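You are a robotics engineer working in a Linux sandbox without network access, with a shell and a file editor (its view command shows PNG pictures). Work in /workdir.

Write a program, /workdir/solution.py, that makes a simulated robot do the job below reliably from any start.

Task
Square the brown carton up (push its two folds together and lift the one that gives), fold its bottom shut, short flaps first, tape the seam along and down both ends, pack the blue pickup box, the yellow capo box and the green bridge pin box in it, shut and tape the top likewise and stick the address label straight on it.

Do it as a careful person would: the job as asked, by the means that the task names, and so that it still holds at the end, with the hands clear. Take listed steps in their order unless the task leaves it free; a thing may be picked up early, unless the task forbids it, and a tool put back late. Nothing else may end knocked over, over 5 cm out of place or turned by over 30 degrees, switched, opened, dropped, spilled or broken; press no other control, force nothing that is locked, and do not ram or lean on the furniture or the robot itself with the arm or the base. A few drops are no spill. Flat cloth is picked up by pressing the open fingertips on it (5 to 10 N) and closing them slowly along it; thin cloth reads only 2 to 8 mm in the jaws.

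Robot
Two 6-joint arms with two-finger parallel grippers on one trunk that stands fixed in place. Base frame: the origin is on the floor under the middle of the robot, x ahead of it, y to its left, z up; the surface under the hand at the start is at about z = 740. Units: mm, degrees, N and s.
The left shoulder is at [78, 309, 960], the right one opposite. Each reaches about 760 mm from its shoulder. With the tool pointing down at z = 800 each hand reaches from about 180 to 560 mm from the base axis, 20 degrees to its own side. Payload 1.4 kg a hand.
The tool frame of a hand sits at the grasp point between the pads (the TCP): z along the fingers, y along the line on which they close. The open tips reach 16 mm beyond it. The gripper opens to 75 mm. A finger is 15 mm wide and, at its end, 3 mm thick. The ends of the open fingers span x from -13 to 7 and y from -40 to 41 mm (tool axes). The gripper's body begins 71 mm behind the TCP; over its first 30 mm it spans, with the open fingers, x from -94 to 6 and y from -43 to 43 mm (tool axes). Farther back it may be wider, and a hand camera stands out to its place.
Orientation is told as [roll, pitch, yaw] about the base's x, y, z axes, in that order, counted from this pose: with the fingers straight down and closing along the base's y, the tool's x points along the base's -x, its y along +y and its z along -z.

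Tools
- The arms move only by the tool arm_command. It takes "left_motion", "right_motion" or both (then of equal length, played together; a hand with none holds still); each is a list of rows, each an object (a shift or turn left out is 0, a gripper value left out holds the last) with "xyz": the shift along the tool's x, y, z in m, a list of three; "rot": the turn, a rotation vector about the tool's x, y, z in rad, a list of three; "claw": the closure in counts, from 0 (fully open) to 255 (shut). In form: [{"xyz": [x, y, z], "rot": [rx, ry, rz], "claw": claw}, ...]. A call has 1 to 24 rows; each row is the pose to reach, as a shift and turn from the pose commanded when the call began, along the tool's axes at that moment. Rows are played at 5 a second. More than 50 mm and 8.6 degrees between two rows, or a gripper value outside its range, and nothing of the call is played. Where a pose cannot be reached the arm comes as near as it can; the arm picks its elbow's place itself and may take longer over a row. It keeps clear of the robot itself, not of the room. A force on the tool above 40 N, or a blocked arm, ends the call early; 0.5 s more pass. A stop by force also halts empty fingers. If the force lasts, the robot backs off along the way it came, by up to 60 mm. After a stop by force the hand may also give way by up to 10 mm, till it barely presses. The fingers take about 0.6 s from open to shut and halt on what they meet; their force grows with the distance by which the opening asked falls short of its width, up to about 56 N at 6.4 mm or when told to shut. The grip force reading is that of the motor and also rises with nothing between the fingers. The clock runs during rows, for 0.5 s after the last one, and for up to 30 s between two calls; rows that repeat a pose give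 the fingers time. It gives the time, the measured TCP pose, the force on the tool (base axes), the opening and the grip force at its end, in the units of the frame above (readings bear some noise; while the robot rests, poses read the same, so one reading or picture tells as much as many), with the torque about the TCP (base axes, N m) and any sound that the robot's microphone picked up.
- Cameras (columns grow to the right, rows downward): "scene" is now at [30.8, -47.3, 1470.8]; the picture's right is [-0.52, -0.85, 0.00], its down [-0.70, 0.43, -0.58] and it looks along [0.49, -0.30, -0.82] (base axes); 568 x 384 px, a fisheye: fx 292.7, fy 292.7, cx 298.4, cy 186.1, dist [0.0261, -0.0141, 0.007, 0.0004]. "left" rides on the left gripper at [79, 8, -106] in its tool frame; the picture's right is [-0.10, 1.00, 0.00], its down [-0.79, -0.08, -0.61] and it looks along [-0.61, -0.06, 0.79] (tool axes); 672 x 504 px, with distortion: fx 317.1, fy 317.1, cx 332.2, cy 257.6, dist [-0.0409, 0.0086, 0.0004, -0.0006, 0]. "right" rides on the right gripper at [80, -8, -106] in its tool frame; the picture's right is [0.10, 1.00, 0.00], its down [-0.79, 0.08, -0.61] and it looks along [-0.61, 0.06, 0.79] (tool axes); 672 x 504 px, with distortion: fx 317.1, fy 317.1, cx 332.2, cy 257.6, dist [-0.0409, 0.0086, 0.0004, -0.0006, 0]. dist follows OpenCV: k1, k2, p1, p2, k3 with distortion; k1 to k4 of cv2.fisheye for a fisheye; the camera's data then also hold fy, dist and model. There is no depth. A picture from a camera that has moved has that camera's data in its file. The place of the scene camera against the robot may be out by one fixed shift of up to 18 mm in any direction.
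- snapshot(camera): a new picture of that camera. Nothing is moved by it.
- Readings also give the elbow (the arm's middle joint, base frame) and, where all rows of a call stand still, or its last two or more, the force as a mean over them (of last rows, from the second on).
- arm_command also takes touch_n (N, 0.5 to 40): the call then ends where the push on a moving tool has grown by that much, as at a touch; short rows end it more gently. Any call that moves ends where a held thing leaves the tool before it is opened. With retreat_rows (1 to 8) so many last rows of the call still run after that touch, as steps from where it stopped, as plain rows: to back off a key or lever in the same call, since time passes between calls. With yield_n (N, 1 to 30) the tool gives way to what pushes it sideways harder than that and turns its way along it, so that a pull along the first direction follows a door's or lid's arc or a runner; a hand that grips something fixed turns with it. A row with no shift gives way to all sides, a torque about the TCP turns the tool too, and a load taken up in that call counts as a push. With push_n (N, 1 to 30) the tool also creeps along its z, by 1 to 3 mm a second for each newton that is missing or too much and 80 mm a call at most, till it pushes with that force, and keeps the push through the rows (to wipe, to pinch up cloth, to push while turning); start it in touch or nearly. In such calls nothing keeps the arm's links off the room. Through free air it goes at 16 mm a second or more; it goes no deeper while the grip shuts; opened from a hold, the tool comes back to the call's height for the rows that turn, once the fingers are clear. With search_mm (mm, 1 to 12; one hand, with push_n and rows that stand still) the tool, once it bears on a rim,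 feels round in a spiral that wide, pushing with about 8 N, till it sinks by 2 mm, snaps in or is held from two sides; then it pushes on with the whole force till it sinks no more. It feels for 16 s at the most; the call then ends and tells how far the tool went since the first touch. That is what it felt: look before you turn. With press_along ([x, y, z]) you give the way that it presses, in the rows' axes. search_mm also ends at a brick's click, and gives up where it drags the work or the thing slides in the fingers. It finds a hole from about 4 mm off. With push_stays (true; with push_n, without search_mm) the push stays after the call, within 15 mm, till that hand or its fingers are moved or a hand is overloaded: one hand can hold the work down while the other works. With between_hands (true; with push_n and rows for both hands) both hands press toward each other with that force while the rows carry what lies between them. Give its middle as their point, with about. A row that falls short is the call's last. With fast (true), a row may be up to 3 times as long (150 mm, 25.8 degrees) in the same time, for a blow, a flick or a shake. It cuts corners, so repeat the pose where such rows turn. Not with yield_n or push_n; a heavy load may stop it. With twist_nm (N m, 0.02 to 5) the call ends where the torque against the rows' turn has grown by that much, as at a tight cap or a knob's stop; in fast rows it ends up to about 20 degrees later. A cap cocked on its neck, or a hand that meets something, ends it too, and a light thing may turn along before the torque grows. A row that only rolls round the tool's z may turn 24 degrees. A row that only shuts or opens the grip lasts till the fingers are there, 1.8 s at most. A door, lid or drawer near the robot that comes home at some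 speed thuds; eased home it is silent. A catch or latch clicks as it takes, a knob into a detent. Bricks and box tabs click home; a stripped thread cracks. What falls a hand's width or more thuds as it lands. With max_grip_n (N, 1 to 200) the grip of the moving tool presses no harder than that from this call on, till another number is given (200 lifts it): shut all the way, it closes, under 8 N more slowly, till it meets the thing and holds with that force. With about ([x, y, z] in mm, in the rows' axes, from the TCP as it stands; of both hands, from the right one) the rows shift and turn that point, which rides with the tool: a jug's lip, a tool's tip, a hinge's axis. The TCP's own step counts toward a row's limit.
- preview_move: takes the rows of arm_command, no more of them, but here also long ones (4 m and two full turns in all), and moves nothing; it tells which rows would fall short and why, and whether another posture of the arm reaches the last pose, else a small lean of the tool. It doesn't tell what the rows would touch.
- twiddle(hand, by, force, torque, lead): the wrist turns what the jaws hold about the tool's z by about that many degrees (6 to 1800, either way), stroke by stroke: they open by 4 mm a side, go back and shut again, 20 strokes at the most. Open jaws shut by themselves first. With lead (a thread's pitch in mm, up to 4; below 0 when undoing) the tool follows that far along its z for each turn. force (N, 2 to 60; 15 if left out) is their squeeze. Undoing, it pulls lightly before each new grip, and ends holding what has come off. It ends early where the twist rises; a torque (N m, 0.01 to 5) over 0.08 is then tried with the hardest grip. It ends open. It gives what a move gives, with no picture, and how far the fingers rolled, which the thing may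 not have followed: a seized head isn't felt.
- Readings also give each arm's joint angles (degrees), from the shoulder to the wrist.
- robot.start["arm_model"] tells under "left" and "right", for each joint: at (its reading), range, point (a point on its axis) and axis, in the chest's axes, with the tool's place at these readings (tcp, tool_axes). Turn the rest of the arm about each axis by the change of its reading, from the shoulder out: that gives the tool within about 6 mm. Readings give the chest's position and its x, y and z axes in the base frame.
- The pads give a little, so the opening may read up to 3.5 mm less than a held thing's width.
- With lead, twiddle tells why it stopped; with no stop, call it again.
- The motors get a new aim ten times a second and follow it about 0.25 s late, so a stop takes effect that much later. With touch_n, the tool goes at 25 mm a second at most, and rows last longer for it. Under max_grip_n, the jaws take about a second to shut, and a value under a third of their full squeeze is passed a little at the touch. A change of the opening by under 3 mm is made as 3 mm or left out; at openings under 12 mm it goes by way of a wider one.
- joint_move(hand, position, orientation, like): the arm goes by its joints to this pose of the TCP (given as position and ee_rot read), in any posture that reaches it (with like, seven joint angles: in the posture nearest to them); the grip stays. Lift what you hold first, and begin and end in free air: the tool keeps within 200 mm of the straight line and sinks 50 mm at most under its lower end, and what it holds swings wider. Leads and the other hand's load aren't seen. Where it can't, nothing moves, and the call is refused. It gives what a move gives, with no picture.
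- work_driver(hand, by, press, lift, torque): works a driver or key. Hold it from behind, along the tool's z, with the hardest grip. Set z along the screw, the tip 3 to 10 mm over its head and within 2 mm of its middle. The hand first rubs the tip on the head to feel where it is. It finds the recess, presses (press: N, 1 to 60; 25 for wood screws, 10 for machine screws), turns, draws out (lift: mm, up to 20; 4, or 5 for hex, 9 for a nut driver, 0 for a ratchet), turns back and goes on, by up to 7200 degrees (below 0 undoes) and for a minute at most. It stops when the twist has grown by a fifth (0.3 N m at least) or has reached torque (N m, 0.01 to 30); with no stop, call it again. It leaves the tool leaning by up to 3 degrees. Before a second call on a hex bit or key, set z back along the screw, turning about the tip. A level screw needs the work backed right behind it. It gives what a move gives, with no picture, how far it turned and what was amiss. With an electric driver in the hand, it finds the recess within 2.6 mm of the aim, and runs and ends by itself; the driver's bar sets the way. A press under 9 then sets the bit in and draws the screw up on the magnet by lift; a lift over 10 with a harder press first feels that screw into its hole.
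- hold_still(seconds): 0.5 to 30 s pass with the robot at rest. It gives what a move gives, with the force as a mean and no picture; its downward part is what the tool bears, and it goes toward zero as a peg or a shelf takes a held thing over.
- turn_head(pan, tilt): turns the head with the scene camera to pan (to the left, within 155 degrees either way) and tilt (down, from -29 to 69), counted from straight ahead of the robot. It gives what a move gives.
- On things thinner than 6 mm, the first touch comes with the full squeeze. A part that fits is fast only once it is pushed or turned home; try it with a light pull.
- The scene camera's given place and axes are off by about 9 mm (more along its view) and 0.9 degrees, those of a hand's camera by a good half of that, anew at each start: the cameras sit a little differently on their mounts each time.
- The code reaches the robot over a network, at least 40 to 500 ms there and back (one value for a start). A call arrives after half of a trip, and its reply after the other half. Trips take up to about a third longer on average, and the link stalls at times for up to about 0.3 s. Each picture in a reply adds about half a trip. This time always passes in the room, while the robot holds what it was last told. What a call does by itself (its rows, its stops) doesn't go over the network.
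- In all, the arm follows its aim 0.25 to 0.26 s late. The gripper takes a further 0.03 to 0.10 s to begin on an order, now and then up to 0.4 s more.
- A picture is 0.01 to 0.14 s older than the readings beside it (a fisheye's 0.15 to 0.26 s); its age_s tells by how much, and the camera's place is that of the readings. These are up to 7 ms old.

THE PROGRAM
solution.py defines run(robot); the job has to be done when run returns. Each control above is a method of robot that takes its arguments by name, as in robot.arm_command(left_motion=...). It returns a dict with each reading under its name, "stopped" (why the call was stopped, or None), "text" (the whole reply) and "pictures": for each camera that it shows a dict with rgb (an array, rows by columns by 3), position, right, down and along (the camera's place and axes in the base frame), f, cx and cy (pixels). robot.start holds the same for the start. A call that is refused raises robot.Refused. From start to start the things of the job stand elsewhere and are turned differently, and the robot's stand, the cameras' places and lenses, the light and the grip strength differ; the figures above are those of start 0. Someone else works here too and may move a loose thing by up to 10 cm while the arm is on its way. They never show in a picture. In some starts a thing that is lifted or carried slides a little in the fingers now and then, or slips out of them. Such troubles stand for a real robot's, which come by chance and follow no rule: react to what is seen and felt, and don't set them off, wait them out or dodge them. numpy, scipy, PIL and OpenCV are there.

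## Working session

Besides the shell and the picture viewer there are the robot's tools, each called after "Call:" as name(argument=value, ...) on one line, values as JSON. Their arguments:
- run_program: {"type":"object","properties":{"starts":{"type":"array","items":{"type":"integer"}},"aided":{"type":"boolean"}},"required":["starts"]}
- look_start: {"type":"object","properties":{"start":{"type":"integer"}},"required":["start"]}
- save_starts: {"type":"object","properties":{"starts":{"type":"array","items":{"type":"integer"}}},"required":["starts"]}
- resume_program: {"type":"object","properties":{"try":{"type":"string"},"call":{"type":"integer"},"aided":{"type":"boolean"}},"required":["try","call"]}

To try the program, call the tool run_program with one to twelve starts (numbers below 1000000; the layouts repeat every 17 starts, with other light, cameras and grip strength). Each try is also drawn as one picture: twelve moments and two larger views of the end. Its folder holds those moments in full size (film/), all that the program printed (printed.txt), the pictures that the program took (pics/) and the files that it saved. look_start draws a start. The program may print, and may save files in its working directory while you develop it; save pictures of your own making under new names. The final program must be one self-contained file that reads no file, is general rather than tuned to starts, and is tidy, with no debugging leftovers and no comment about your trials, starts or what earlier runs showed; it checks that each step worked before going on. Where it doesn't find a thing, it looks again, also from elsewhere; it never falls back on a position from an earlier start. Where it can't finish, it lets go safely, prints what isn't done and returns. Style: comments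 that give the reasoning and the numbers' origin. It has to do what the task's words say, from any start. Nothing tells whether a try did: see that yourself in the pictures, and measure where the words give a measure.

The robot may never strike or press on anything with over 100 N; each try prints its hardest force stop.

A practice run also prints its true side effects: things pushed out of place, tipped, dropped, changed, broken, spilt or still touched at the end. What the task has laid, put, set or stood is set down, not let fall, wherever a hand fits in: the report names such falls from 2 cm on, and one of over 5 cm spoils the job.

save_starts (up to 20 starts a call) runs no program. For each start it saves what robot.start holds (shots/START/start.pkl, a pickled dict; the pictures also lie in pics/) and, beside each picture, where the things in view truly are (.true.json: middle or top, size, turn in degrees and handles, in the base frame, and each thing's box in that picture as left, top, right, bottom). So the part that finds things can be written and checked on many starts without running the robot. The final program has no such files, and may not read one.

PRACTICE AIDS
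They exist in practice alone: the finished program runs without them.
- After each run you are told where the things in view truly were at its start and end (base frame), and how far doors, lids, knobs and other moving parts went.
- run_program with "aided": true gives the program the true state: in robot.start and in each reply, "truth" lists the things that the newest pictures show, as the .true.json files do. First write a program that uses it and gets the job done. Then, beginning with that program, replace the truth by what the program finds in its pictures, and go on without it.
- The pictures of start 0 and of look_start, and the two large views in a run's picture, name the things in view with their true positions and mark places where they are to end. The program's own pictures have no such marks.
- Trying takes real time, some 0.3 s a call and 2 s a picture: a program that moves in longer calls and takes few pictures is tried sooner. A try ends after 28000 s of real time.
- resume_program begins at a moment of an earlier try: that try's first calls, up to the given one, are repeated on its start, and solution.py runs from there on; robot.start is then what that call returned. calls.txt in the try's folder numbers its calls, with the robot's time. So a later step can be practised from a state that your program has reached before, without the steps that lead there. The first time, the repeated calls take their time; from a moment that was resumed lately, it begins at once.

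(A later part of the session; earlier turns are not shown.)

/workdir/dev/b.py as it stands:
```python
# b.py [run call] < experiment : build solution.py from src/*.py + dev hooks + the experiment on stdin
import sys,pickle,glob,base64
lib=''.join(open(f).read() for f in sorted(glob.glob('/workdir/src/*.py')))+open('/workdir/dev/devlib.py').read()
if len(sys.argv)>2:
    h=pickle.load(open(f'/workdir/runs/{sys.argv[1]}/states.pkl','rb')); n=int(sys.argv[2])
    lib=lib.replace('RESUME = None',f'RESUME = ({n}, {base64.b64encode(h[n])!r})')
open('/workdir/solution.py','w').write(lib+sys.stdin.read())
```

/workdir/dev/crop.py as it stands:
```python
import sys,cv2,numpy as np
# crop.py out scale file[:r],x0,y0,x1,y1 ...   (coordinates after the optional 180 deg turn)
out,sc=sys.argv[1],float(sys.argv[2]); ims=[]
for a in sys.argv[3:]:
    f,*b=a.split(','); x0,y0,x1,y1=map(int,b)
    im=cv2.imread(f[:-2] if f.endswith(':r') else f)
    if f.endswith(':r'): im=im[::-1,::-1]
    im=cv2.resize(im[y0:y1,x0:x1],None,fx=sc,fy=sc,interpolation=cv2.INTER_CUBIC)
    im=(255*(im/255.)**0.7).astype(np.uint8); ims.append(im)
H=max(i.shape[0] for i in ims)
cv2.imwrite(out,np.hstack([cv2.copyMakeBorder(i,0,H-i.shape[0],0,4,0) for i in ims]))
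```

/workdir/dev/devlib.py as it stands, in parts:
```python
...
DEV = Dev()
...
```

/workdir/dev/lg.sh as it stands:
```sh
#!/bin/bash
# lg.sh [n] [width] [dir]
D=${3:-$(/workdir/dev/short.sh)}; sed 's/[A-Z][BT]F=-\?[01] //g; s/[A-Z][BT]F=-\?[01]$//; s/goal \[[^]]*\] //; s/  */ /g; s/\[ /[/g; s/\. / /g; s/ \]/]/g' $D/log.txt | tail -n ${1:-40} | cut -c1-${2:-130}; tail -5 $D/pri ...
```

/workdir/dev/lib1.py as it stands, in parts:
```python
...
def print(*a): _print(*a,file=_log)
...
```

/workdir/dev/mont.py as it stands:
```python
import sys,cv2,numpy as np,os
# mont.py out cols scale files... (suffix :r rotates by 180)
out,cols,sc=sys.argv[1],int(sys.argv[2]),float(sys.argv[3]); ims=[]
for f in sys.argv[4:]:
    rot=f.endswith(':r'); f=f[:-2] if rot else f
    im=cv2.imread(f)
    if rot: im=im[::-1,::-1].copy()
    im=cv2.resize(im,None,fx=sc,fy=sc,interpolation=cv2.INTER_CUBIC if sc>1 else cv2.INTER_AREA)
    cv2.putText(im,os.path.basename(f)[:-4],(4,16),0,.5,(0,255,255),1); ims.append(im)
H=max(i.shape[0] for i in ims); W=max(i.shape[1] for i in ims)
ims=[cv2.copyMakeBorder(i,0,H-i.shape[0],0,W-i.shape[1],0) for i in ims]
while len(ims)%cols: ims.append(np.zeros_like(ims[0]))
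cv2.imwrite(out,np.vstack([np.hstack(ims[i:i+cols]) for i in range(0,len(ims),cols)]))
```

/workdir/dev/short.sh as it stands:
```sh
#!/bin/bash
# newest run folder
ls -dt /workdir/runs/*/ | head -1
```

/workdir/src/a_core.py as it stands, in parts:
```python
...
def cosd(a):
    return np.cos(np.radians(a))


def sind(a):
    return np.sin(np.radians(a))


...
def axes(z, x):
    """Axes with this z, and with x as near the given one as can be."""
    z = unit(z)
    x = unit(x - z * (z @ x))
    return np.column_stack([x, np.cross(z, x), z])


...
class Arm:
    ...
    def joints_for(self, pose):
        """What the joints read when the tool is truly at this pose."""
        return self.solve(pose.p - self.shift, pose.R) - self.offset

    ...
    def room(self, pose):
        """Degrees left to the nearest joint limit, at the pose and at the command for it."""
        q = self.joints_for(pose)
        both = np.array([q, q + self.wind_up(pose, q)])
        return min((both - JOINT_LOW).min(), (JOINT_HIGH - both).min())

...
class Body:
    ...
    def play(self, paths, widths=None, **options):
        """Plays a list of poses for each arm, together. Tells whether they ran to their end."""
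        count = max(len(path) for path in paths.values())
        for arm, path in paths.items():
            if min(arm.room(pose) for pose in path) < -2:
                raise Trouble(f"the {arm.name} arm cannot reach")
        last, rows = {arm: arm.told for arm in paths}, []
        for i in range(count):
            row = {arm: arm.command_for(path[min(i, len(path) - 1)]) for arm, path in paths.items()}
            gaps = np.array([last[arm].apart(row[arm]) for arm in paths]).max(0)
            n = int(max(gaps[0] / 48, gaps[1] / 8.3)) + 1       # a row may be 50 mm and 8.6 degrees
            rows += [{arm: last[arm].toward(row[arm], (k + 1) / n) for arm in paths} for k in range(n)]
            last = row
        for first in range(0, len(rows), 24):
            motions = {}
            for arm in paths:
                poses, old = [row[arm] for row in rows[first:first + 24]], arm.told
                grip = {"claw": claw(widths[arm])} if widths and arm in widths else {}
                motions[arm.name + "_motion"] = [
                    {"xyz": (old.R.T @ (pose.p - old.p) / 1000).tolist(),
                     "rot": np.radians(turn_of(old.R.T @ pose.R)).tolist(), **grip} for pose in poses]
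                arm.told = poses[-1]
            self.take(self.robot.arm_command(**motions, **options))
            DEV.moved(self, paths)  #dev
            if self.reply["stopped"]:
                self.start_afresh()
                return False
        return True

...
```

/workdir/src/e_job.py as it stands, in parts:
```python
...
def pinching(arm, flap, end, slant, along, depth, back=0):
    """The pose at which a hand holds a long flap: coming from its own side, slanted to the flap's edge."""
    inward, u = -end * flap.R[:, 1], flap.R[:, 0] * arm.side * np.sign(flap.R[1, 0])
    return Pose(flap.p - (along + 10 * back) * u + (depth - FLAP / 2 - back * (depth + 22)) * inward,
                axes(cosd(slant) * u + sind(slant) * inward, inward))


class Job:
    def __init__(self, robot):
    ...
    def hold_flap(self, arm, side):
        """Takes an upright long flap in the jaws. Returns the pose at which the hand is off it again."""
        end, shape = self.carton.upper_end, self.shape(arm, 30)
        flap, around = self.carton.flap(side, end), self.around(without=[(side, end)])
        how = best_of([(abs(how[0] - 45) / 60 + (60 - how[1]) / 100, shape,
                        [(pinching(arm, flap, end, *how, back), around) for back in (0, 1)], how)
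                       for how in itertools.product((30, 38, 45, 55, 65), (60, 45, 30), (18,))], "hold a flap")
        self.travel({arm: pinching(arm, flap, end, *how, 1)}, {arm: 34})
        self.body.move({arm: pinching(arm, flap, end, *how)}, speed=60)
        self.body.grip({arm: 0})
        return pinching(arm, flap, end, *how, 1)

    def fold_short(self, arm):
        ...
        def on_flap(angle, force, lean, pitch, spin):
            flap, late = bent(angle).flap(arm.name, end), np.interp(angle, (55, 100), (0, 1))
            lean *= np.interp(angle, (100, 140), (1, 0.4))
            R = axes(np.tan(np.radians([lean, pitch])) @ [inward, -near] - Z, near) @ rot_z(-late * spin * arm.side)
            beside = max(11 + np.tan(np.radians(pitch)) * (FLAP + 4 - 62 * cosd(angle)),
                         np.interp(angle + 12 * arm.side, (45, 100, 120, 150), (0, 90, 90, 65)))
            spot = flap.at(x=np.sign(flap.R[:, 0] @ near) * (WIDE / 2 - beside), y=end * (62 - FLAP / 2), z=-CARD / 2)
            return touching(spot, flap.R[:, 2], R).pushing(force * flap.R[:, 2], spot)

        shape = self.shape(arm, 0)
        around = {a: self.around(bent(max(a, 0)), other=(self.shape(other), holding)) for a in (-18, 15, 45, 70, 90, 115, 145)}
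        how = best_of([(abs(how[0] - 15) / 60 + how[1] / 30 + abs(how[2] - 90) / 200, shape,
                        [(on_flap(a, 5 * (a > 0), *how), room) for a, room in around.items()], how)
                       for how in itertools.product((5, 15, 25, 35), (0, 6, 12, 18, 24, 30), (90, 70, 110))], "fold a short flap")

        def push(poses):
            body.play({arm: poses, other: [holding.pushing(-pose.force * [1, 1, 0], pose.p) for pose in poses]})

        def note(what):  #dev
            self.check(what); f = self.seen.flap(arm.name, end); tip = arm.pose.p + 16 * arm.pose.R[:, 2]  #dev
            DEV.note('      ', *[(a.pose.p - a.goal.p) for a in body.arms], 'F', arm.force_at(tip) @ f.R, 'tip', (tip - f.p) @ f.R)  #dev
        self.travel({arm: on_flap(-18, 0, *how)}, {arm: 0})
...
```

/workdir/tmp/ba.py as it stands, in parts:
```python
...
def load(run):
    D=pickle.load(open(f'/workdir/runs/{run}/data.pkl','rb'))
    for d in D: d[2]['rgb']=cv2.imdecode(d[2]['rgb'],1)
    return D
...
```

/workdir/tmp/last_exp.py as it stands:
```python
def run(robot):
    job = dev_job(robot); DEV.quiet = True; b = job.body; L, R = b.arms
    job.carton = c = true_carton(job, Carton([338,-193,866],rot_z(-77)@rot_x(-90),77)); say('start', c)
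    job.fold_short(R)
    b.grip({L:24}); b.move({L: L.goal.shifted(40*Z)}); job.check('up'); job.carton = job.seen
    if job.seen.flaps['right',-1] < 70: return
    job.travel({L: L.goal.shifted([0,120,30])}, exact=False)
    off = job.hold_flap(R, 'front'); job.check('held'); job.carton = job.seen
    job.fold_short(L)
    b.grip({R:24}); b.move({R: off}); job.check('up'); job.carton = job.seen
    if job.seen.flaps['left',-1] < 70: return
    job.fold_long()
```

View /workdir/start0/pics/000_scene.png

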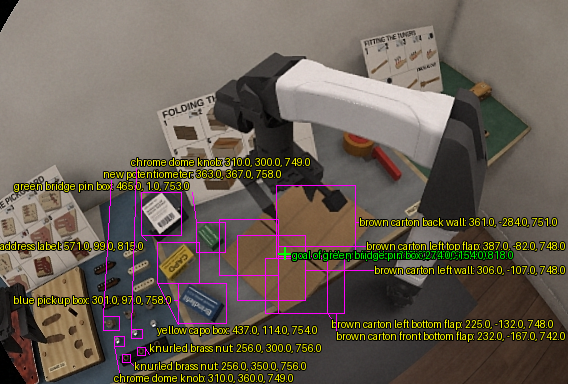

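```bash
cd /workdir && python - <<'E'
import re
s=open('src/a_core.py').read()
s=s.replace('''            if min(arm.room(pose) for pose in path) < -2:
''','''            if min(arm.room(pose) for pose in path) < -2:
                DEV.note('dry', 'unreachable', [(i, len(path), p.p, arm.joints_for(p).round()) for i, p in enumerate(path) if arm.room(p) < -2][::3])  #dev
''')
open('src/a_core.py','w').write(s)
s=open('src/e_job.py').read()
s=s.replace('''                axes(cosd(slant) * u + sind(slant) * inward, inward))


class Job''','''                axes(cosd(slant) * u + sind(slant) * inward, cosd(slant) * inward - sind(slant) * u))


class Job''')
s=s.replace("itertools.product((30, 38, 45, 55, 65), (60, 45, 30), (18,))","itertools.product((22, 30, 38, 45, 55, 65, 78, 90), (80, 60, 45, 30), (18,))")
s=s.replace("abs(how[0] - 45) / 60 + (60 - how[1]) / 100","abs(how[0] - 45) / 100 + abs(60 - how[1]) / 100")
open('src/e_job.py','w').write(s)
E
cp tmp/last_exp.py tmp/e50.py; python dev/dry.py 043_start11 67 < tmp/e50.py
```

```text
choose fold a short flap 0.34 0.34 [15, 0, 90] station 0/7 room 4 q [-10.  24.  76.  84.  75. -22.] gap 12.7 block 17 [ 443.1 -301.   950.9] ball [-31.8  12.9  -9.7   0. ]
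route right 0.0 6
  room [('right', 4)]
  room [('right', 4), ('left', 62)]
route left 0.0 4
choose hold a flap 0.58 0.13 [90, 60, 18] 
route right 0.0 10
choose fold a short flap -0.71 -1.34 [35, 6, 70] station 4/7 room 48 q [49. 37. 71. 37. 79. 13.] gap 3.3 block 21 [ 399.7 -103.7  913.6] ball [ 7.  3. 16.  0.]
TROUBLE no way to fold a short flap
```

```bash
cd /workdir && python - <<'E'
s=open('src/e_job.py').read()
s=s.replace("abs(how[0] - 45) / 100 + abs(60 - how[1]) / 100","abs(how[0] - 45) / 100 + abs(88 - how[1]) / 50")
s=s.replace("(80, 60, 45, 30), (18,)","(88, 75, 60, 45), (18,)")
open('src/e_job.py','w').write(s)
E
python dev/dry.py 043_start11 67 < tmp/e50.py
```

```text
choose fold a short flap 0.34 0.34 [15, 0, 90] station 0/7 room 4 q [-10.  24.  76.  84.  75. -22.] gap 12.7 block 17 [ 443.1 -301.   950.9] ball [-31.8  12.9  -9.7   0. ]
route right 0.0 6
  room [('right', 4)]
  room [('right', 4), ('left', 62)]
route left 0.0 4
choose hold a flap 0.58 0.13 [90, 88, 18] 
route right 0.0 11
choose fold a short flap 0.11 -0.53 [35, 6, 70] station 3/7 room 52 q [49. 30. 80. 35. 80. 45.] gap -3.0 block 15 [ 341.8 -191.9  954.5] ball [  7.  -19.5 -26.9   0. ]
route left 0.0 13
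dry unreachable [(7, 11, array([ 407.3, -107.8,  887.3]), array([204., 148., 205., 117., 209., 150.]))]
TROUBLE the left arm cannot reach
```

```bash
cd /workdir && python - <<'E'
s=open('src/e_job.py').read()
s=s.replace("lean *= np.interp(angle, (100, 140), (1, 0.4))","lean = np.interp(angle, (100, 140), (lean, 0.7 * lean))")
s=s.replace("for a in (-18, 15, 45, 70, 90, 115, 145)}","for a in (-18, 15, 45, 70, 90, 115, 130, 147)}")
s=s.replace("itertools.product((5, 15, 25, 35), (0, 6, 12, 18, 24, 30), (90, 70, 110))","itertools.product((5, 15, 25, 30, 35), (0, 4, 8, 12, 18, 24), (90, 70, 110))")
open('src/e_job.py','w').write(s)
E
python dev/dry.py 043_start11 67 < tmp/e50.py
```

```text
choose fold a short flap 0.61 0.47 [15, 4, 90] 
route right 0.0 6
route left 0.0 4
choose hold a flap 0.58 0.13 [90, 88, 18] 
route right 0.0 10
choose fold a short flap 0.28 -0.05 [35, 0, 90] station 3/8 room 48 q [48. 33. 74. 39. 74. 37.] gap -1.9 block 15 [ 341.8 -191.9  954.5] ball [  7.  -26.4 -44.8   0. ]
route left 0.0 13
choose fold the long flaps 1.0 0.8 [40, -20, -60] 
choose fold the long flaps 0.03 0.03 [40, 0, -180] station 1/4 room 4 q [  45.   45.   52.   46.   71. -114.] gap -3.4 block 19 [ 482.6 -162.4  953.1] ball [-12.4 -12.9  -9.7   0. ]
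route right 0.0 9
route left 0.0 23
  room [('left', 1)]
  room [('right', 26), ('left', 2)]
  room [('right', 26), ('left', 4)]
dry ok 49.4 s
```

Call:
resume_program(try="043_start11", call=67, aided=true)

```text
start 11: the program ran to its end; ended at 206 s after 64 calls; force stops 0; side effects: none; picture: runs/050_start11/film.png
truly, at the start (base frame, mm): brown carton middle [386.0, -157.0, 742.0], turned -86.0 degrees; blue pickup box middle [261.0, 81.0, 758.0], turned 111.0 degrees; brown carton inside top [342.0, -160.0, 818.0], turned -86.0 degrees; yellow capo box middle [411.0, 72.0, 754.0], turned 136.0 degrees; green bridge pin box middle [453.0, 190.0, 753.0], turned 128.0 degrees; address label middle [584.0, 97.0, 815.0], turned -85.0 degrees; knurled brass nut middle [256.0, 400.0, 756.0], turned -90.0 degrees; chrome dome knob middle [310.0, 410.0, 749.0], turned -90.0 degrees; knurled brass nut middle [256.0, 350.0, 756.0], turned -90.0 degrees; new potentiometer middle [363.0, 417.0, 758.0], turned -90.0 degrees; chrome dome knob middle [310.0, 350.0, 749.0], turned -90.0 degrees; nut rail middle [256.0, 350.0, 747.0], turned -90.0 degrees; brown carton left bottom flap middle [299.0, -128.0, 748.0], turned to 0.0 degrees (shut 90.0, open 0.0); brown carton front bottom flap middle [298.0, -163.0, 742.0], turned to 0.0 degrees (shut 90.0, open 0.0); new potentiometer middle [363.0, 349.0, 758.0], turned -90.0 degrees; knurled brass nut middle [256.0, 300.0, 756.0], turned -90.0 degrees
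truly, at the end (base frame, mm): brown carton middle [413.0, -152.0, 866.0], turned -80.0 degrees; blue pickup box middle [261.0, 81.0, 758.0], turned 111.0 degrees; yellow capo box middle [411.0, 72.0, 754.0], turned 136.0 degrees; green bridge pin box middle [453.0, 190.0, 753.0], turned 128.0 degrees; address label middle [584.0, 97.0, 815.0], turned -85.0 degrees; brown carton front bottom flap middle [418.0, -151.0, 955.0], turned to 8.4 degrees (shut 90.0, open 0.0); brown carton back bottom flap middle [569.0, -130.0, 955.0], turned to -5.9 degrees (shut 90.0, open 0.0); brown carton left bottom flap middle [475.0, -69.0, 916.0], turned to 86.1 degrees (shut 90.0, open 0.0); brown carton right bottom flap middle [503.0, -215.0, 921.0], turned to 77.6 degrees (shut 90.0, open 0.0); brown carton left wall middle [470.0, -31.0, 866.0], turned to 88.0 degrees (shut 90.0, open 0.0); brown carton right wall middle [508.0, -251.0, 866.0], turned to 88.0 degrees (shut 90.0, open 0.0); brown carton front top flap middle [414.0, -152.0, 778.0], turned to 2.1 degrees (shut 90.0, open 0.0); brown carton left top flap middle [470.0, -32.0, 782.0], turned to 1.1 degrees (shut 90.0, open 0.0); carton leaflet middle [680.0, -207.0, 873.0], turned -87.0 degrees; label feeder middle [610.0, 99.0, 777.0], turned -85.0 degrees; red tape gun middle [420.0, -524.0, 769.0], turned 2.0 degrees
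truly, parts that move: brown carton left bottom flap turns from 90 (shut) to 0 (open) degrees: 0 at the start, 0 to 157.9 on the way, 86.1 at the end; brown carton front bottom flap turns from 90 (shut) to 0 (open) degrees: 0 at the start, -3.9 to 10.9 on the way, 8.4 at the end; brown carton right wall turns from 90 (shut) to 0 (open) degrees: 76.7 at the start, 76.7 to 92.9 on the way, 88 at the end; brown carton left wall turns from 90 (shut) to 0 (open) degrees: 76.7 at the start, 76.7 to 92.9 on the way, 88 at the end; brown carton right bottom flap turns from 90 (shut) to 0 (open) degrees: -0 at the start, -0 to 142.7 on the way, 77.6 at the end; brown carton right top flap turns from 90 (shut) to 0 (open) degrees: -0 at the start, -0 to -0 on the way, -0 at the end; brown carton back bottom flap turns from 90 (shut) to 0 (open) degrees: -2.9 at the start, -6.1 to -2.9 on the way, -5.9 at the end; brown carton front top flap turns from 90 (shut) to 0 (open) degrees: 0.9 at the start, -3.9 to 2.1 on the way, 2.1 at the end
```

```bash
cd /workdir && dev/lg.sh 60 190
```

```text
 68 start mid [418.5 -192.1 866.3] u [22 -97 -0.] v [-0 -0 -100.] sq 77 low 0.8 BB-3 
choose fold a short flap 0.61 0.47 [15, 4, 90] 
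route right 0.0 6
 75 46 mid [417.9 -177 866.4] u [23 -97 0.] v [0 -0 -100.] sq 88 low 0.8 RB46 BB-3 
 [-1.7 -1.5 2.7] [-4.8 -1.4 0.5] F [0.7 0.2 6.2] tip [-61.8 -24.8 -3.9]
 77 98 mid [435.2 -168.4 866.1] u [28 -96 0.] v [-0 -0 -100.] sq 87 low 0.5 FB-2 FT-4 RB100 BB-6 
 [10.4 2.4 1.9] [-29.8 -10.9 -0.2] F [4.2 -1.5 7.5] tip [-42.9 -17 -5.6]
 79 wiggled mid [435.4 -168.6 866.2] u [28 -96 -0.] v [0 0 -100.] sq 87 low 0.6 FB-2 FT-3 RB102 BB-6 
 [10.8 2 2] [-25.7 -8.3 1.8] F [3.5 -2.1 7.7] tip [-38.1 -18.8 -5.8]
 81 148 mid [431 -173.1 866.3] u [28 -96 -0.] v [0 0 -100.] sq 86 low 0.7 RB143 BB-6 
 [8.2 2.8 1.3] [1.2 -2.5 4.6] F [0.6 -2 6.2] tip [-29.8 -19.5 -3.2]
 84 released mid [429.5 -171.9 866.9] u [27 -96 0.] v [0 0 -100.] sq 88 low 1.0 RB78 BB-6 
 87 up mid [430.1 -171.7 866.3] u [27 -96 -0.] v [-0 -0 -100.] sq 88 low 0.8 RB78 BB-6 
route left 0.0 4
choose hold a flap 0.65 0.2 [90, 88, 18] 
route right 0.0 11
 95 held mid [434 -171.7 866.3] u [27 -96 -0.] v [-0 0 -100.] sq 86 low 0.8 RB78 BB-6 
choose fold a short flap 0.34 0.01 [35, 0, 90] station 3/8 room 48 q [47 34 73 39 75 38.] gap -1.6 block 15 [358.3 -188.4 954.4] ball [7 -26.4 -44.8 0]
route left 0.0 14
 100 46 mid [434 -170.1 866.3] u [27 -96 -0.] v [-0 0 -100.] sq 86 low 0.7 RB78 BB-6 LB45 
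 [1.9 -1.7 0.5] [-0.4 3.8 0.6] F [0.1 0.5 4.5] tip [61.1 -27.4 0.3]
 102 98 mid [442.5 -161.2 866.5] u [25 -97 0.] v [0 -0 -100.] sq 92 low 0.9 FB-4 RB78 BB-6 LB106 
 [-21.1 -4.7 -5.9] [7.4 3.6 1] F [-2.8 0 4.1] tip [46.1 -26.5 -10.1]
 104 wiggled mid [440 -160.7 866.2] u [26 -97 0.] v [0 -0 -100.] sq 93 low 0.5 FB-3 RB78 BB-6 LB123 
 [-4.4 12.8 -17.4] [5.3 1.3 1] F [0.4 -0 2.5] tip [15.4 -19.9 -9]
 106 148 mid [437.9 -161.4 866.7] u [26 -97 0.] v [0 -0 -100.] sq 93 low 0.8 FB-2 FT2 RB78 BB-6 LB158 
 [-0.1 11.8 -10.2] [3.5 -0.1 1.4] F [0.6 0.4 3.3] tip [5 -29.5 -9.5]
 109 released mid [437.1 -167.8 866.4] u [26 -96 0.] v [-0 -0 -100.] sq 88 low 0.8 FB-2 RB78 BB-6 LB86 
 112 up mid [437.1 -167.9 866.4] u [26 -96 0.] v [0 -0 -100.] sq 88 low 0.8 RB78 BB-6 LB86 
choose fold the long flaps 1.0 0.8 [40, -20, -60] 
choose fold the long flaps 0.03 0.03 [40, 0, -180] station 1/4 room 4 q [43 47 48 47 71 -114.] gap -3.4 block 19 [502.4 -152.7 953.2] ball [-12.4 -12.9 -9.7 0]
route right 0.0 9
route left 0.0 23
 120 long 15 mid [476.9 -152.2 866.3] u [8 -100 0.] v [0 -0 -100.] sq 87 low 0.8 RB77 BB-6 LB86 
 (array([-23.3, -6.4, -19.5]), array([-0.7, -0.3, 0.6])) (array([22 , -0.6, 4.4]), array([0.9, 1.3, -2.2]))
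 122 long 35 mid [488 -143 866.3] u [18 -98 0.] v [0 -0 -100.] sq 88 low 0.6 RB77 BB-6 LB86 
 (array([-16.9, -4 , -12.4]), array([-2.6, -2.9, -5.6])) (array([17.4, -2.6, 9.8]), array([4.4, 3 , -6.6]))
 124 long 60 mid [487.9 -142.8 866.3] u [18 -98 0.] v [0 -0 -100.] sq 88 low 0.6 FB5 RB77 BB-6 LB86 
 (array([10.7, -0.2, 9.5]), array([-3.8, -2.3, -8.8])) (array([1.1, -0.9, 15.1]), array([5.3, 3.7, -12.4]))
125 STOP stopped in row 6 (left hand): the arm was blocked (hand on something outside); the commanded pose is now the measured one ["left joints allow a turn about the tool's z of: [10.0, -2
 126 long 90 mid [493 -140 866.3] u [16 -99 -0.] v [-0 0 -100.] sq 89 low 0.8 FB10 RB78 BB-6 LB86 
 (array([0., 0., 0.]), array([-0., 0., 0.])) (array([0., 0., 0.]), array([0., 0., -0.]))
127 STOP stopped in row 9 (left hand): the arm was blocked (hand on something outside); the commanded pose is now the measured one ["left joints allow a turn about the tool's z of: [10.0, -2
 128 long 92 mid [491 -141.8 866.4] u [16 -99 -0.] v [-0 0 -100.] sq 88 low 0.9 FB11 RB78 BB-6 LB86 
 (array([0., 0., 0.]), array([0., -0., -0.])) (array([0., 0., 0.]), array([0., 0., -0.]))
 131 released mid [488.9 -141.3 866.3] u [17 -99 -0.] v [-0 0 -100.] sq 88 low 0.8 FB8 FT2 RB78 BB-6 LB86 
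```

View /workdir/runs/050_start11/film.png

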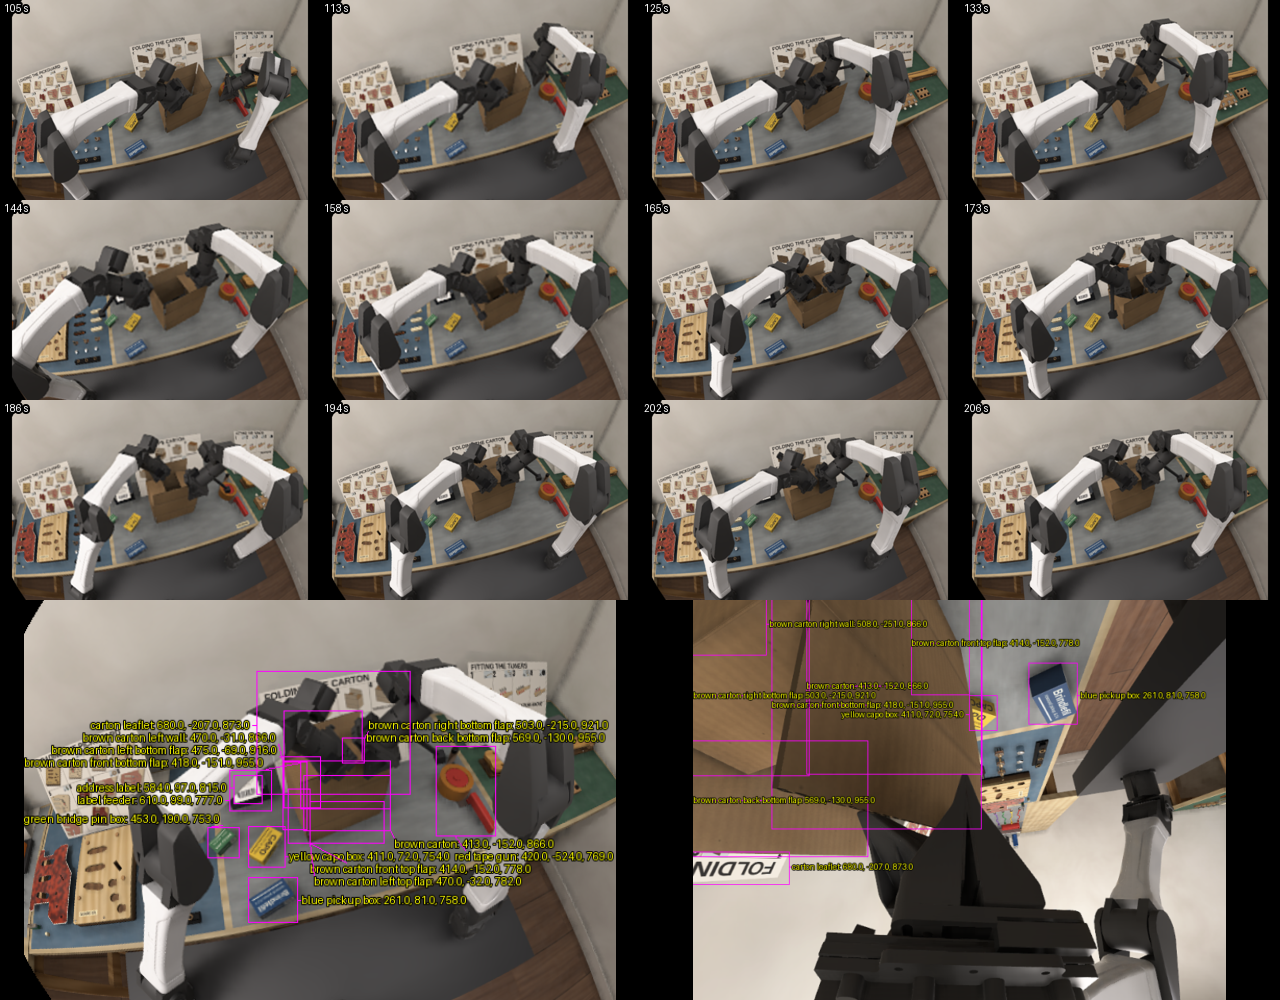

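```bash
cd /workdir/runs/050_start11 && ls v*.jpg film | tr '\n' ' ' && sed -n '112,126p' calls.txt | cut -c1-150 && python ../../dev/crop.py /workdir/tmp/m.png 2.2 v112s.jpg,200,60,440,300 v120s.jpg,200,60,440,300 v122s.jpg,200,60,440,300
```

```text
v068s.jpg v075s.jpg v077s.jpg v079s.jpg v081s.jpg v084s.jpg v087s.jpg v095s.jpg v100s.jpg v102s.jpg v104s.jpg v106s.jpg v109s.jpg v112s.jpg v120s.jpg v122s.jpg v124s.jpg v126s.jpg v128s.jpg v131s.jpg  film: 00_105s.png 01_113s.png 02_125s.png 03_133s.png 04_144s.png 05_158s.png 06_165s.png 07_173s.png 08_186s.png 09_194s.png 10_202s.png 11_206s.png 112 176.1 s snapshot
113 179.4 s arm_command
114 184.8 s arm_command
115 185.9 s arm_command
116 187.0 s arm_command
117 188.2 s arm_command
118 189.3 s arm_command
119 191.2 s arm_command
120 191.5 s snapshot
121 193.7 s arm_command
122 193.9 s snapshot
123 196.0 s arm_command
124 196.2 s snapshot
125 198.8 s arm_command
126 199.0 s snapshot
```

View /workdir/tmp/m.png

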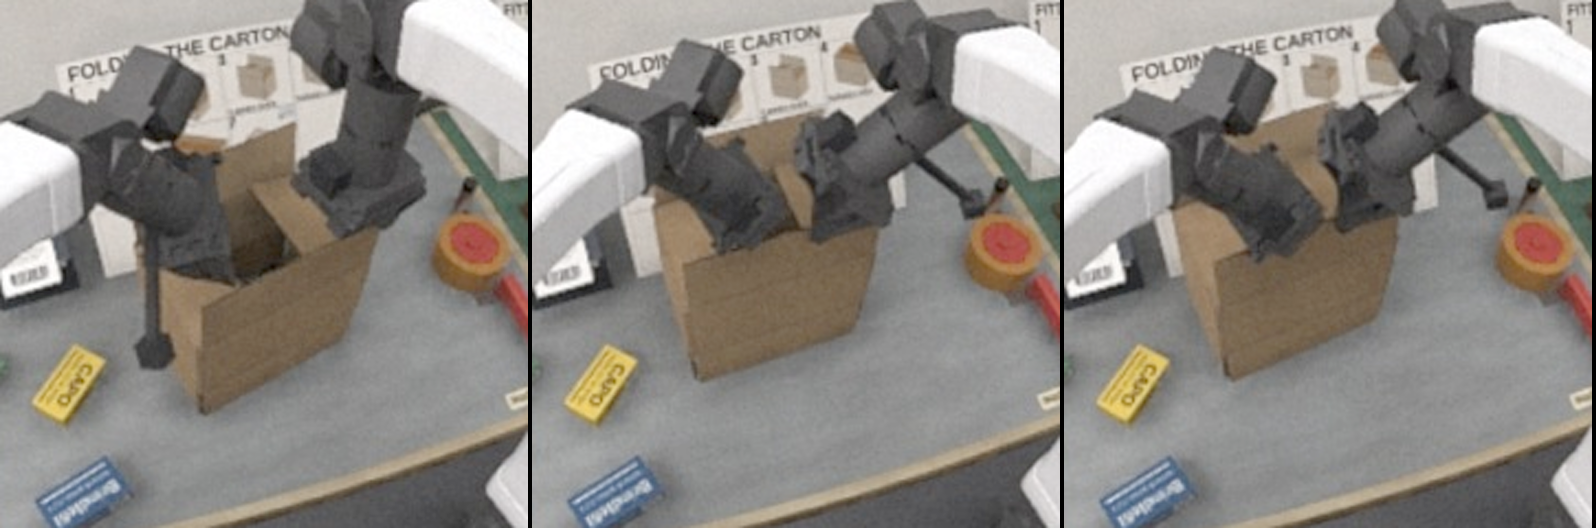

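```bash
cd /workdir && ls runs | tr '\n' ' ' && ls runs/02[0-8]*/ | head -150 | tr '\n' ' ' | cut -c1-2500; sed -n '/HG/,$p' dev/lib1.py | head -60
```

```text
002_start0 003_start0 004_start0 005_start0 006_start11 007_start11 008_start11 009_start11 010_start11 011_start11 012_start11 013_start11 014_start11 015_start11 016_start11 017_start11 018_start11 018_start28 018_start45 019_start11 020_start11 021_start11 022_start11 023_start11 024_start11 025_start11 026_start11 027_start11 028_start11 029_start10 029_start11 029_start3 030_start0 030_start1 030_start10 030_start11 030_start2 030_start3 030_start4 030_start5 031_start11 032_start11 033_start11 034_start11 035_start11 036_start11 037_start11 038_start11 039_start11 040_start11 041_start11 042_start11 043_start11 044_start11 045_start11 046_start11 047_start11 048_start11 049_start11 050_start11 runs/020_start11/: calls.txt film film.png log.txt pics printed.txt solution.py  runs/021_start11/: calls.txt film film.png log.txt pics printed.txt solution.py  runs/022_start11/: calls.txt film film.png log.txt pics printed.txt solution.py  runs/023_start11/: calls.txt film film.png log.txt pics printed.txt solution.py  runs/024_start11/: calls.txt cmd.pkl film film.png log.txt pics printed.txt solution.py  runs/025_start11/: calls.txt cmd.pkl film film.png log.txt pics printed.txt solution.py  runs/026_start11/: calls.txt cmd.pkl film film.png log.txt pics printed.txt solution.py v003s.jpg v013s.jpg v016l.jpg v018l.jpg  runs/027_start11/: calls.txt cmd.pkl film film.png log.txt pics printed.txt solution.py v023la.jpg v025lb.jpg v029lc.jpg v031ld.jpg v033le.jpg v036lf.jpg v037s.jpg  runs/028_start11/: calls.txt cmd.pkl film film.png log.txt pics printed.txt solution.py v042la.jpg v049la.jpg v056la.jpg v063la.jpg v070la.jpg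 v071s.jpg 
HG=Rz(180)@rpy(0,SL,0)
OFF=np.array([-211,34,0.])
def gunframe(s,al,cant=0):
    a=np.radians(al); gx=-np.sin(a)*s-np.cos(a)*Z; gy=-np.cos(a)*s+np.sin(a)*Z
    return Rot.from_rotvec(np.radians(cant)*s).as_matrix()@np.array([gx,gy,np.cross(gx,gy)]).T
def guncmd(roller,s,al,F=(0,0,0),cant=0):
    G=gunframe(s,al,cant); roller=np.array(roller,float)
    p=roller+G@OFF; R=G@HG; W=np.array([0,0,4.2]); F=np.array(F,float)
    return lean('right',p,R,F+W,np.cross(G@[80,25,0],W)/1000+np.cross(roller-p,F)/1000)
def gunnow(b,r=None):
    p,R=b.pose('right'); G=R@HG.T; o='   roller',p-G@OFF,'gz',G[:,2]*100,'al',round(np.degrees(np.arctan2(-G[1,0],-G[2,0])),1),'tilt',round(np.degrees(np.arccos(G[2,2])),1)
    g=tr(r or b.last,'red tape gun')
    if g: o+=('TRUE tilt',g['tilt'],'yaw',g['yaw'],'true-read: handle',np.array(g['handles'][0])-(p+G@[-25,0,0]),'centre',np.array(g['centre'])-(p+G@[68.4,18.3,0]))
    print(*o)
def grab_gun(b):
    g={'yaw':2,'handles':[[327,-545.5,769]]}
    for d in range(0,40,2):
        R=Rz(g['yaw']+180+d)@rpy(0,SL,0); p=np.array(g['handles'][0])+Rz(g['yaw'])@[25,0,0]
        if min(margin('right',p,R),margin('right',p+Z*90,R))>2: break
    print('misalign',d)
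    b.jmove(right=(p+Z*90,R),claw={'right':40}); b.servo(right=(p+Z*40,R),n=1)
    b.rel(right=[0,0,-40])
    b.play(right=[b.cmd['right']]*5,claw={'right':255})
    b.rel(right=[0,0,100],step=20)
```

```bash
cd /workdir && ls runs/030_start11/*.jpg | tr '\n' ' '; ls runs/02[3-5]_start11/pics | tr '\n' ' ' | cut -c1-900; python dev/mont.py tmp/m.png 3 0.8 runs/027_start11/v023la.jpg runs/027_start11/v025lb.jpg runs/027_start11/v031ld.jpg runs/028_start11/v042la.jpg runs/028_start11/v056la.jpg runs/028_start11/v070la.jpg
```

```text
runs/030_start11/v003s.jpg runs/030_start11/v005l.jpg runs/030_start11/v007l.jpg runs/030_start11/v009l.jpg runs/030_start11/v011l.jpg runs/030_start11/v013l.jpg runs/030_start11/v015l.jpg runs/030_start11/v017l.jpg runs/030_start11/v019l.jpg runs/030_start11/v021l.jpg runs/030_start11/v025r.jpg runs/030_start11/v027r.jpg runs/030_start11/v029r.jpg runs/030_start11/v031r.jpg runs/030_start11/v033r.jpg runs/030_start11/v035r.jpg runs/030_start11/v037r.jpg runs/030_start11/v039r.jpg runs/030_start11/v041r.jpg runs/030_start11/v043s.jpg runs/023_start11/pics: 000_left.json 000_left.png 000_right.json 000_right.png 000_scene.json 000_scene.png 005_scene.json 005_scene.png 011_right.json 011_right.png 014_right.json 014_right.png 015_scene.json 015_scene.png 020_scene.json 020_scene.png 024_left.json 024_left.png 029_left.json 029_left.png 035_left.json 035_left.png 037_left.json 037_left.png 040_left.json 040_left.png 042_left.json 042_left.png 044_left.json 044_left.png 045_scene.json 045_scene.png  runs/024_start11/pics: 048_left.json 048_left.png 049_scene.json 049_scene.png 051_left.json 051_left.png 052_scene.json 052_scene.png 054_left.json 054_left.png 055_scene.json 055_scene.png 057_left.json 057_left.png 058_scene.json 058_scene.png 059_scene.json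 059_scene.png  runs/025_start11/pics: 062_left.json 062_left.png 063_scene.json 063_scene.png 069_left.json 069_left.png 070_scene.json 070_scene.png 076_left.json 07
```

View /workdir/tmp/m.png

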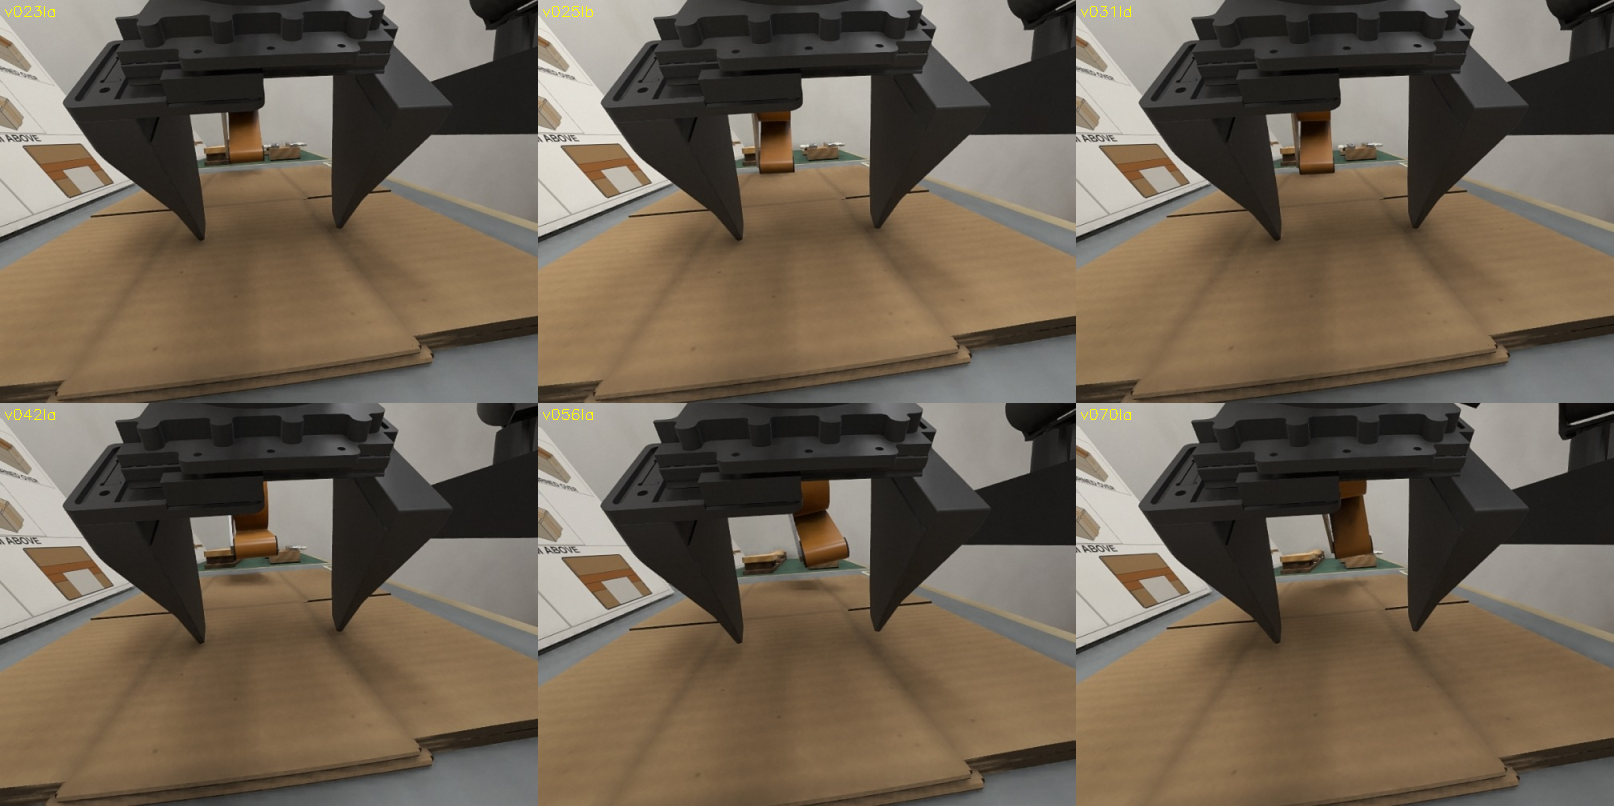

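```bash
cd /workdir && P=runs/023_start11/pics; python dev/mont.py tmp/m.png 3 0.8 runs/030_start11/v025r.jpg $P/011_right.png $P/014_right.png $P/024_left.png $P/029_left.png $P/035_left.png
```

```text
(no output)
```

View /workdir/tmp/m.png

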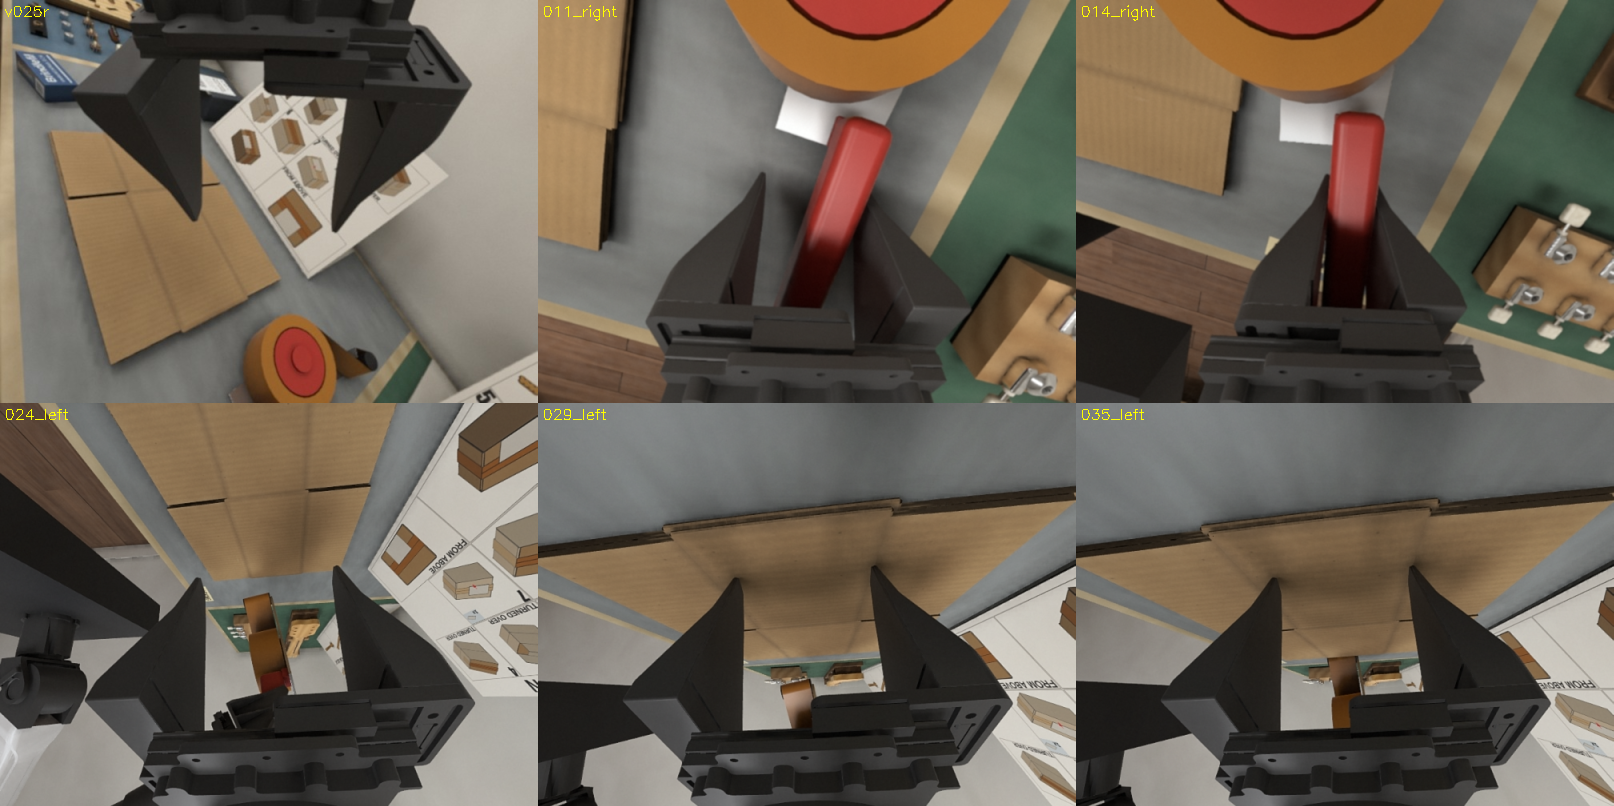

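```bash
cd /workdir && cat > tmp/g.py <<'E'
from off import *
for s in (0,1,2,3,4,5,10,11):
    T=pickle.load(open(f'/workdir/runs/030_start{s}/truth.pkl','rb'))
    print(s, {k:v for k,v in T.get('red tape gun',{}).items() if k in('centre','yaw','handles')}, T['brown carton']['centre'], T['brown carton']['yaw'])
T=pickle.load(open(f'/workdir/runs/030_start11/truth.pkl','rb')); print(T['red tape gun']); print(list(T))
E
dev/py tmp/g.py; ls runs/00[2-9]*/pics | tr '\n' ' ' | sed 's/[0-9]*_[a-z]*.json//g' | cut -c1-1800; ls tmp/*.png | tr '\n' ' '
```

```text
0 {'centre': [489.0, -566.0, 769.0], 'yaw': -5.0, 'handles': [[394.0, -575.0, 769.0]]} [316.0, -141.0, 742.0] -73.0
1 {'centre': [357.0, -556.0, 769.0], 'yaw': 2.0, 'handles': [[264.0, -577.0, 769.0]]} [370.0, -212.0, 742.0] -93.0
2 {'centre': [508.0, -407.0, 769.0], 'yaw': -3.0, 'handles': [[414.0, -420.0, 769.0]]} [414.0, -90.0, 742.0] -88.0
3 {'centre': [342.0, -463.0, 769.0], 'yaw': 5.0, 'handles': [[250.0, -488.0, 769.0]]} [345.0, -100.0, 742.0] -76.0
4 {} [376.0, -22.0, 742.0] -88.0
5 {'centre': [492.0, -485.0, 769.0], 'yaw': -1.0, 'handles': [[398.0, -501.0, 769.0]]} [351.0, -13.0, 742.0] -79.0
10 {'centre': [535.0, -572.0, 769.0], 'yaw': 16.0, 'handles': [[450.0, -614.0, 769.0]]} [533.0, -158.0, 742.0] -113.0
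11 {'centre': [420.0, -524.0, 769.0], 'yaw': 2.0, 'handles': [[327.0, -545.0, 769.0]]} [386.0, -157.0, 742.0] -86.0
{'name': 'red tape gun', 'centre': [420.0, -524.0, 769.0], 'size': [307.0, 125.0, 58.0], 'yaw': 2.0, 'tilt': 0, 'foot_top_z': [740.0, 798.0], 'handles': [[327.0, -545.0, 769.0]], 'n': 29}
['brown carton', 'blue pickup box', 'brown carton inside', 'yellow capo box', 'green bridge pin box', 'address label', 'knurled brass nut', 'chrome dome knob', 'new potentiometer', 'nut rail', 'brown carton left bottom flap', 'brown carton front bottom flap', 'brown carton back bottom flap', 'red tape gun', 'bass side tuner', 'treble side tuner', 'cream coil cover', 'label feeder', 'brown carton left wall', 'brown carton left top flap', 'brown carton front top flap', 'tuner block', 'brown carton back wall', 'brown carton back top flap', 'brown carton right bottom flap', 'brown carton right wall', 'brown carton right top flap']
runs/002_start0/pics:  000_left.png  000_right.png  000_scene.png  002_right.png  005_right.png  008_right.png  010_left.png  runs/003_start0/pics:  000_left.png  000_right.png  000_scene.png  002_right.png  004_right.png  007_right.png  009_right.png  011_right.png  014_right.png  016_right.png  018_right.png  021_left.png  023_left.png  025_left.png  029_left.png  032_left.png  034_left.png  037_left.png  runs/004_start0/pics:  000_left.png  000_right.png  000_scene.png  002_right.png  004_right.png  007_right.png  009_right.png  014_right.png  016_right.png  018_left.png  021_left.png  023_left.png  025_left.png  026_scene.png  runs/005_start0/pics:  000_left.png  000_right.png  000_scene.png  002_right.png  004_right.png  007_right.png  011_right.png  014_right.png  016_left.png  018_left.png  021_left.png  023_left.png  024_scene.png  runs/006_start11/pics: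  000_left.png  000_right.png  000_scene.png  003_scene.png  runs/007_start11/pics:  000_left.png  000_right.png  000_scene.png  003_scene.png  005_scene.png  006_left.png  007_right.png  013_scene.png  016_scene.png  021_scene.png  024_scene.png  028_scene.png  runs/008_start11/pics:  000_left.png  000_right.png  000_scene.png  003_scene.png  015_left.png  016_right.png  017_scene.png  024_right.png  025_scene.png  runs/009_start11/pics:  000_left.png  000_right.png  000_scene.png  003_scene.png  016_left.png  017_right.png  018_scene.png 
tmp/a.png tmp/m.png tmp/m2.png tmp/m3.png tmp/s0big.png tmp/scenes0.png tmp/scenes1.png 
```

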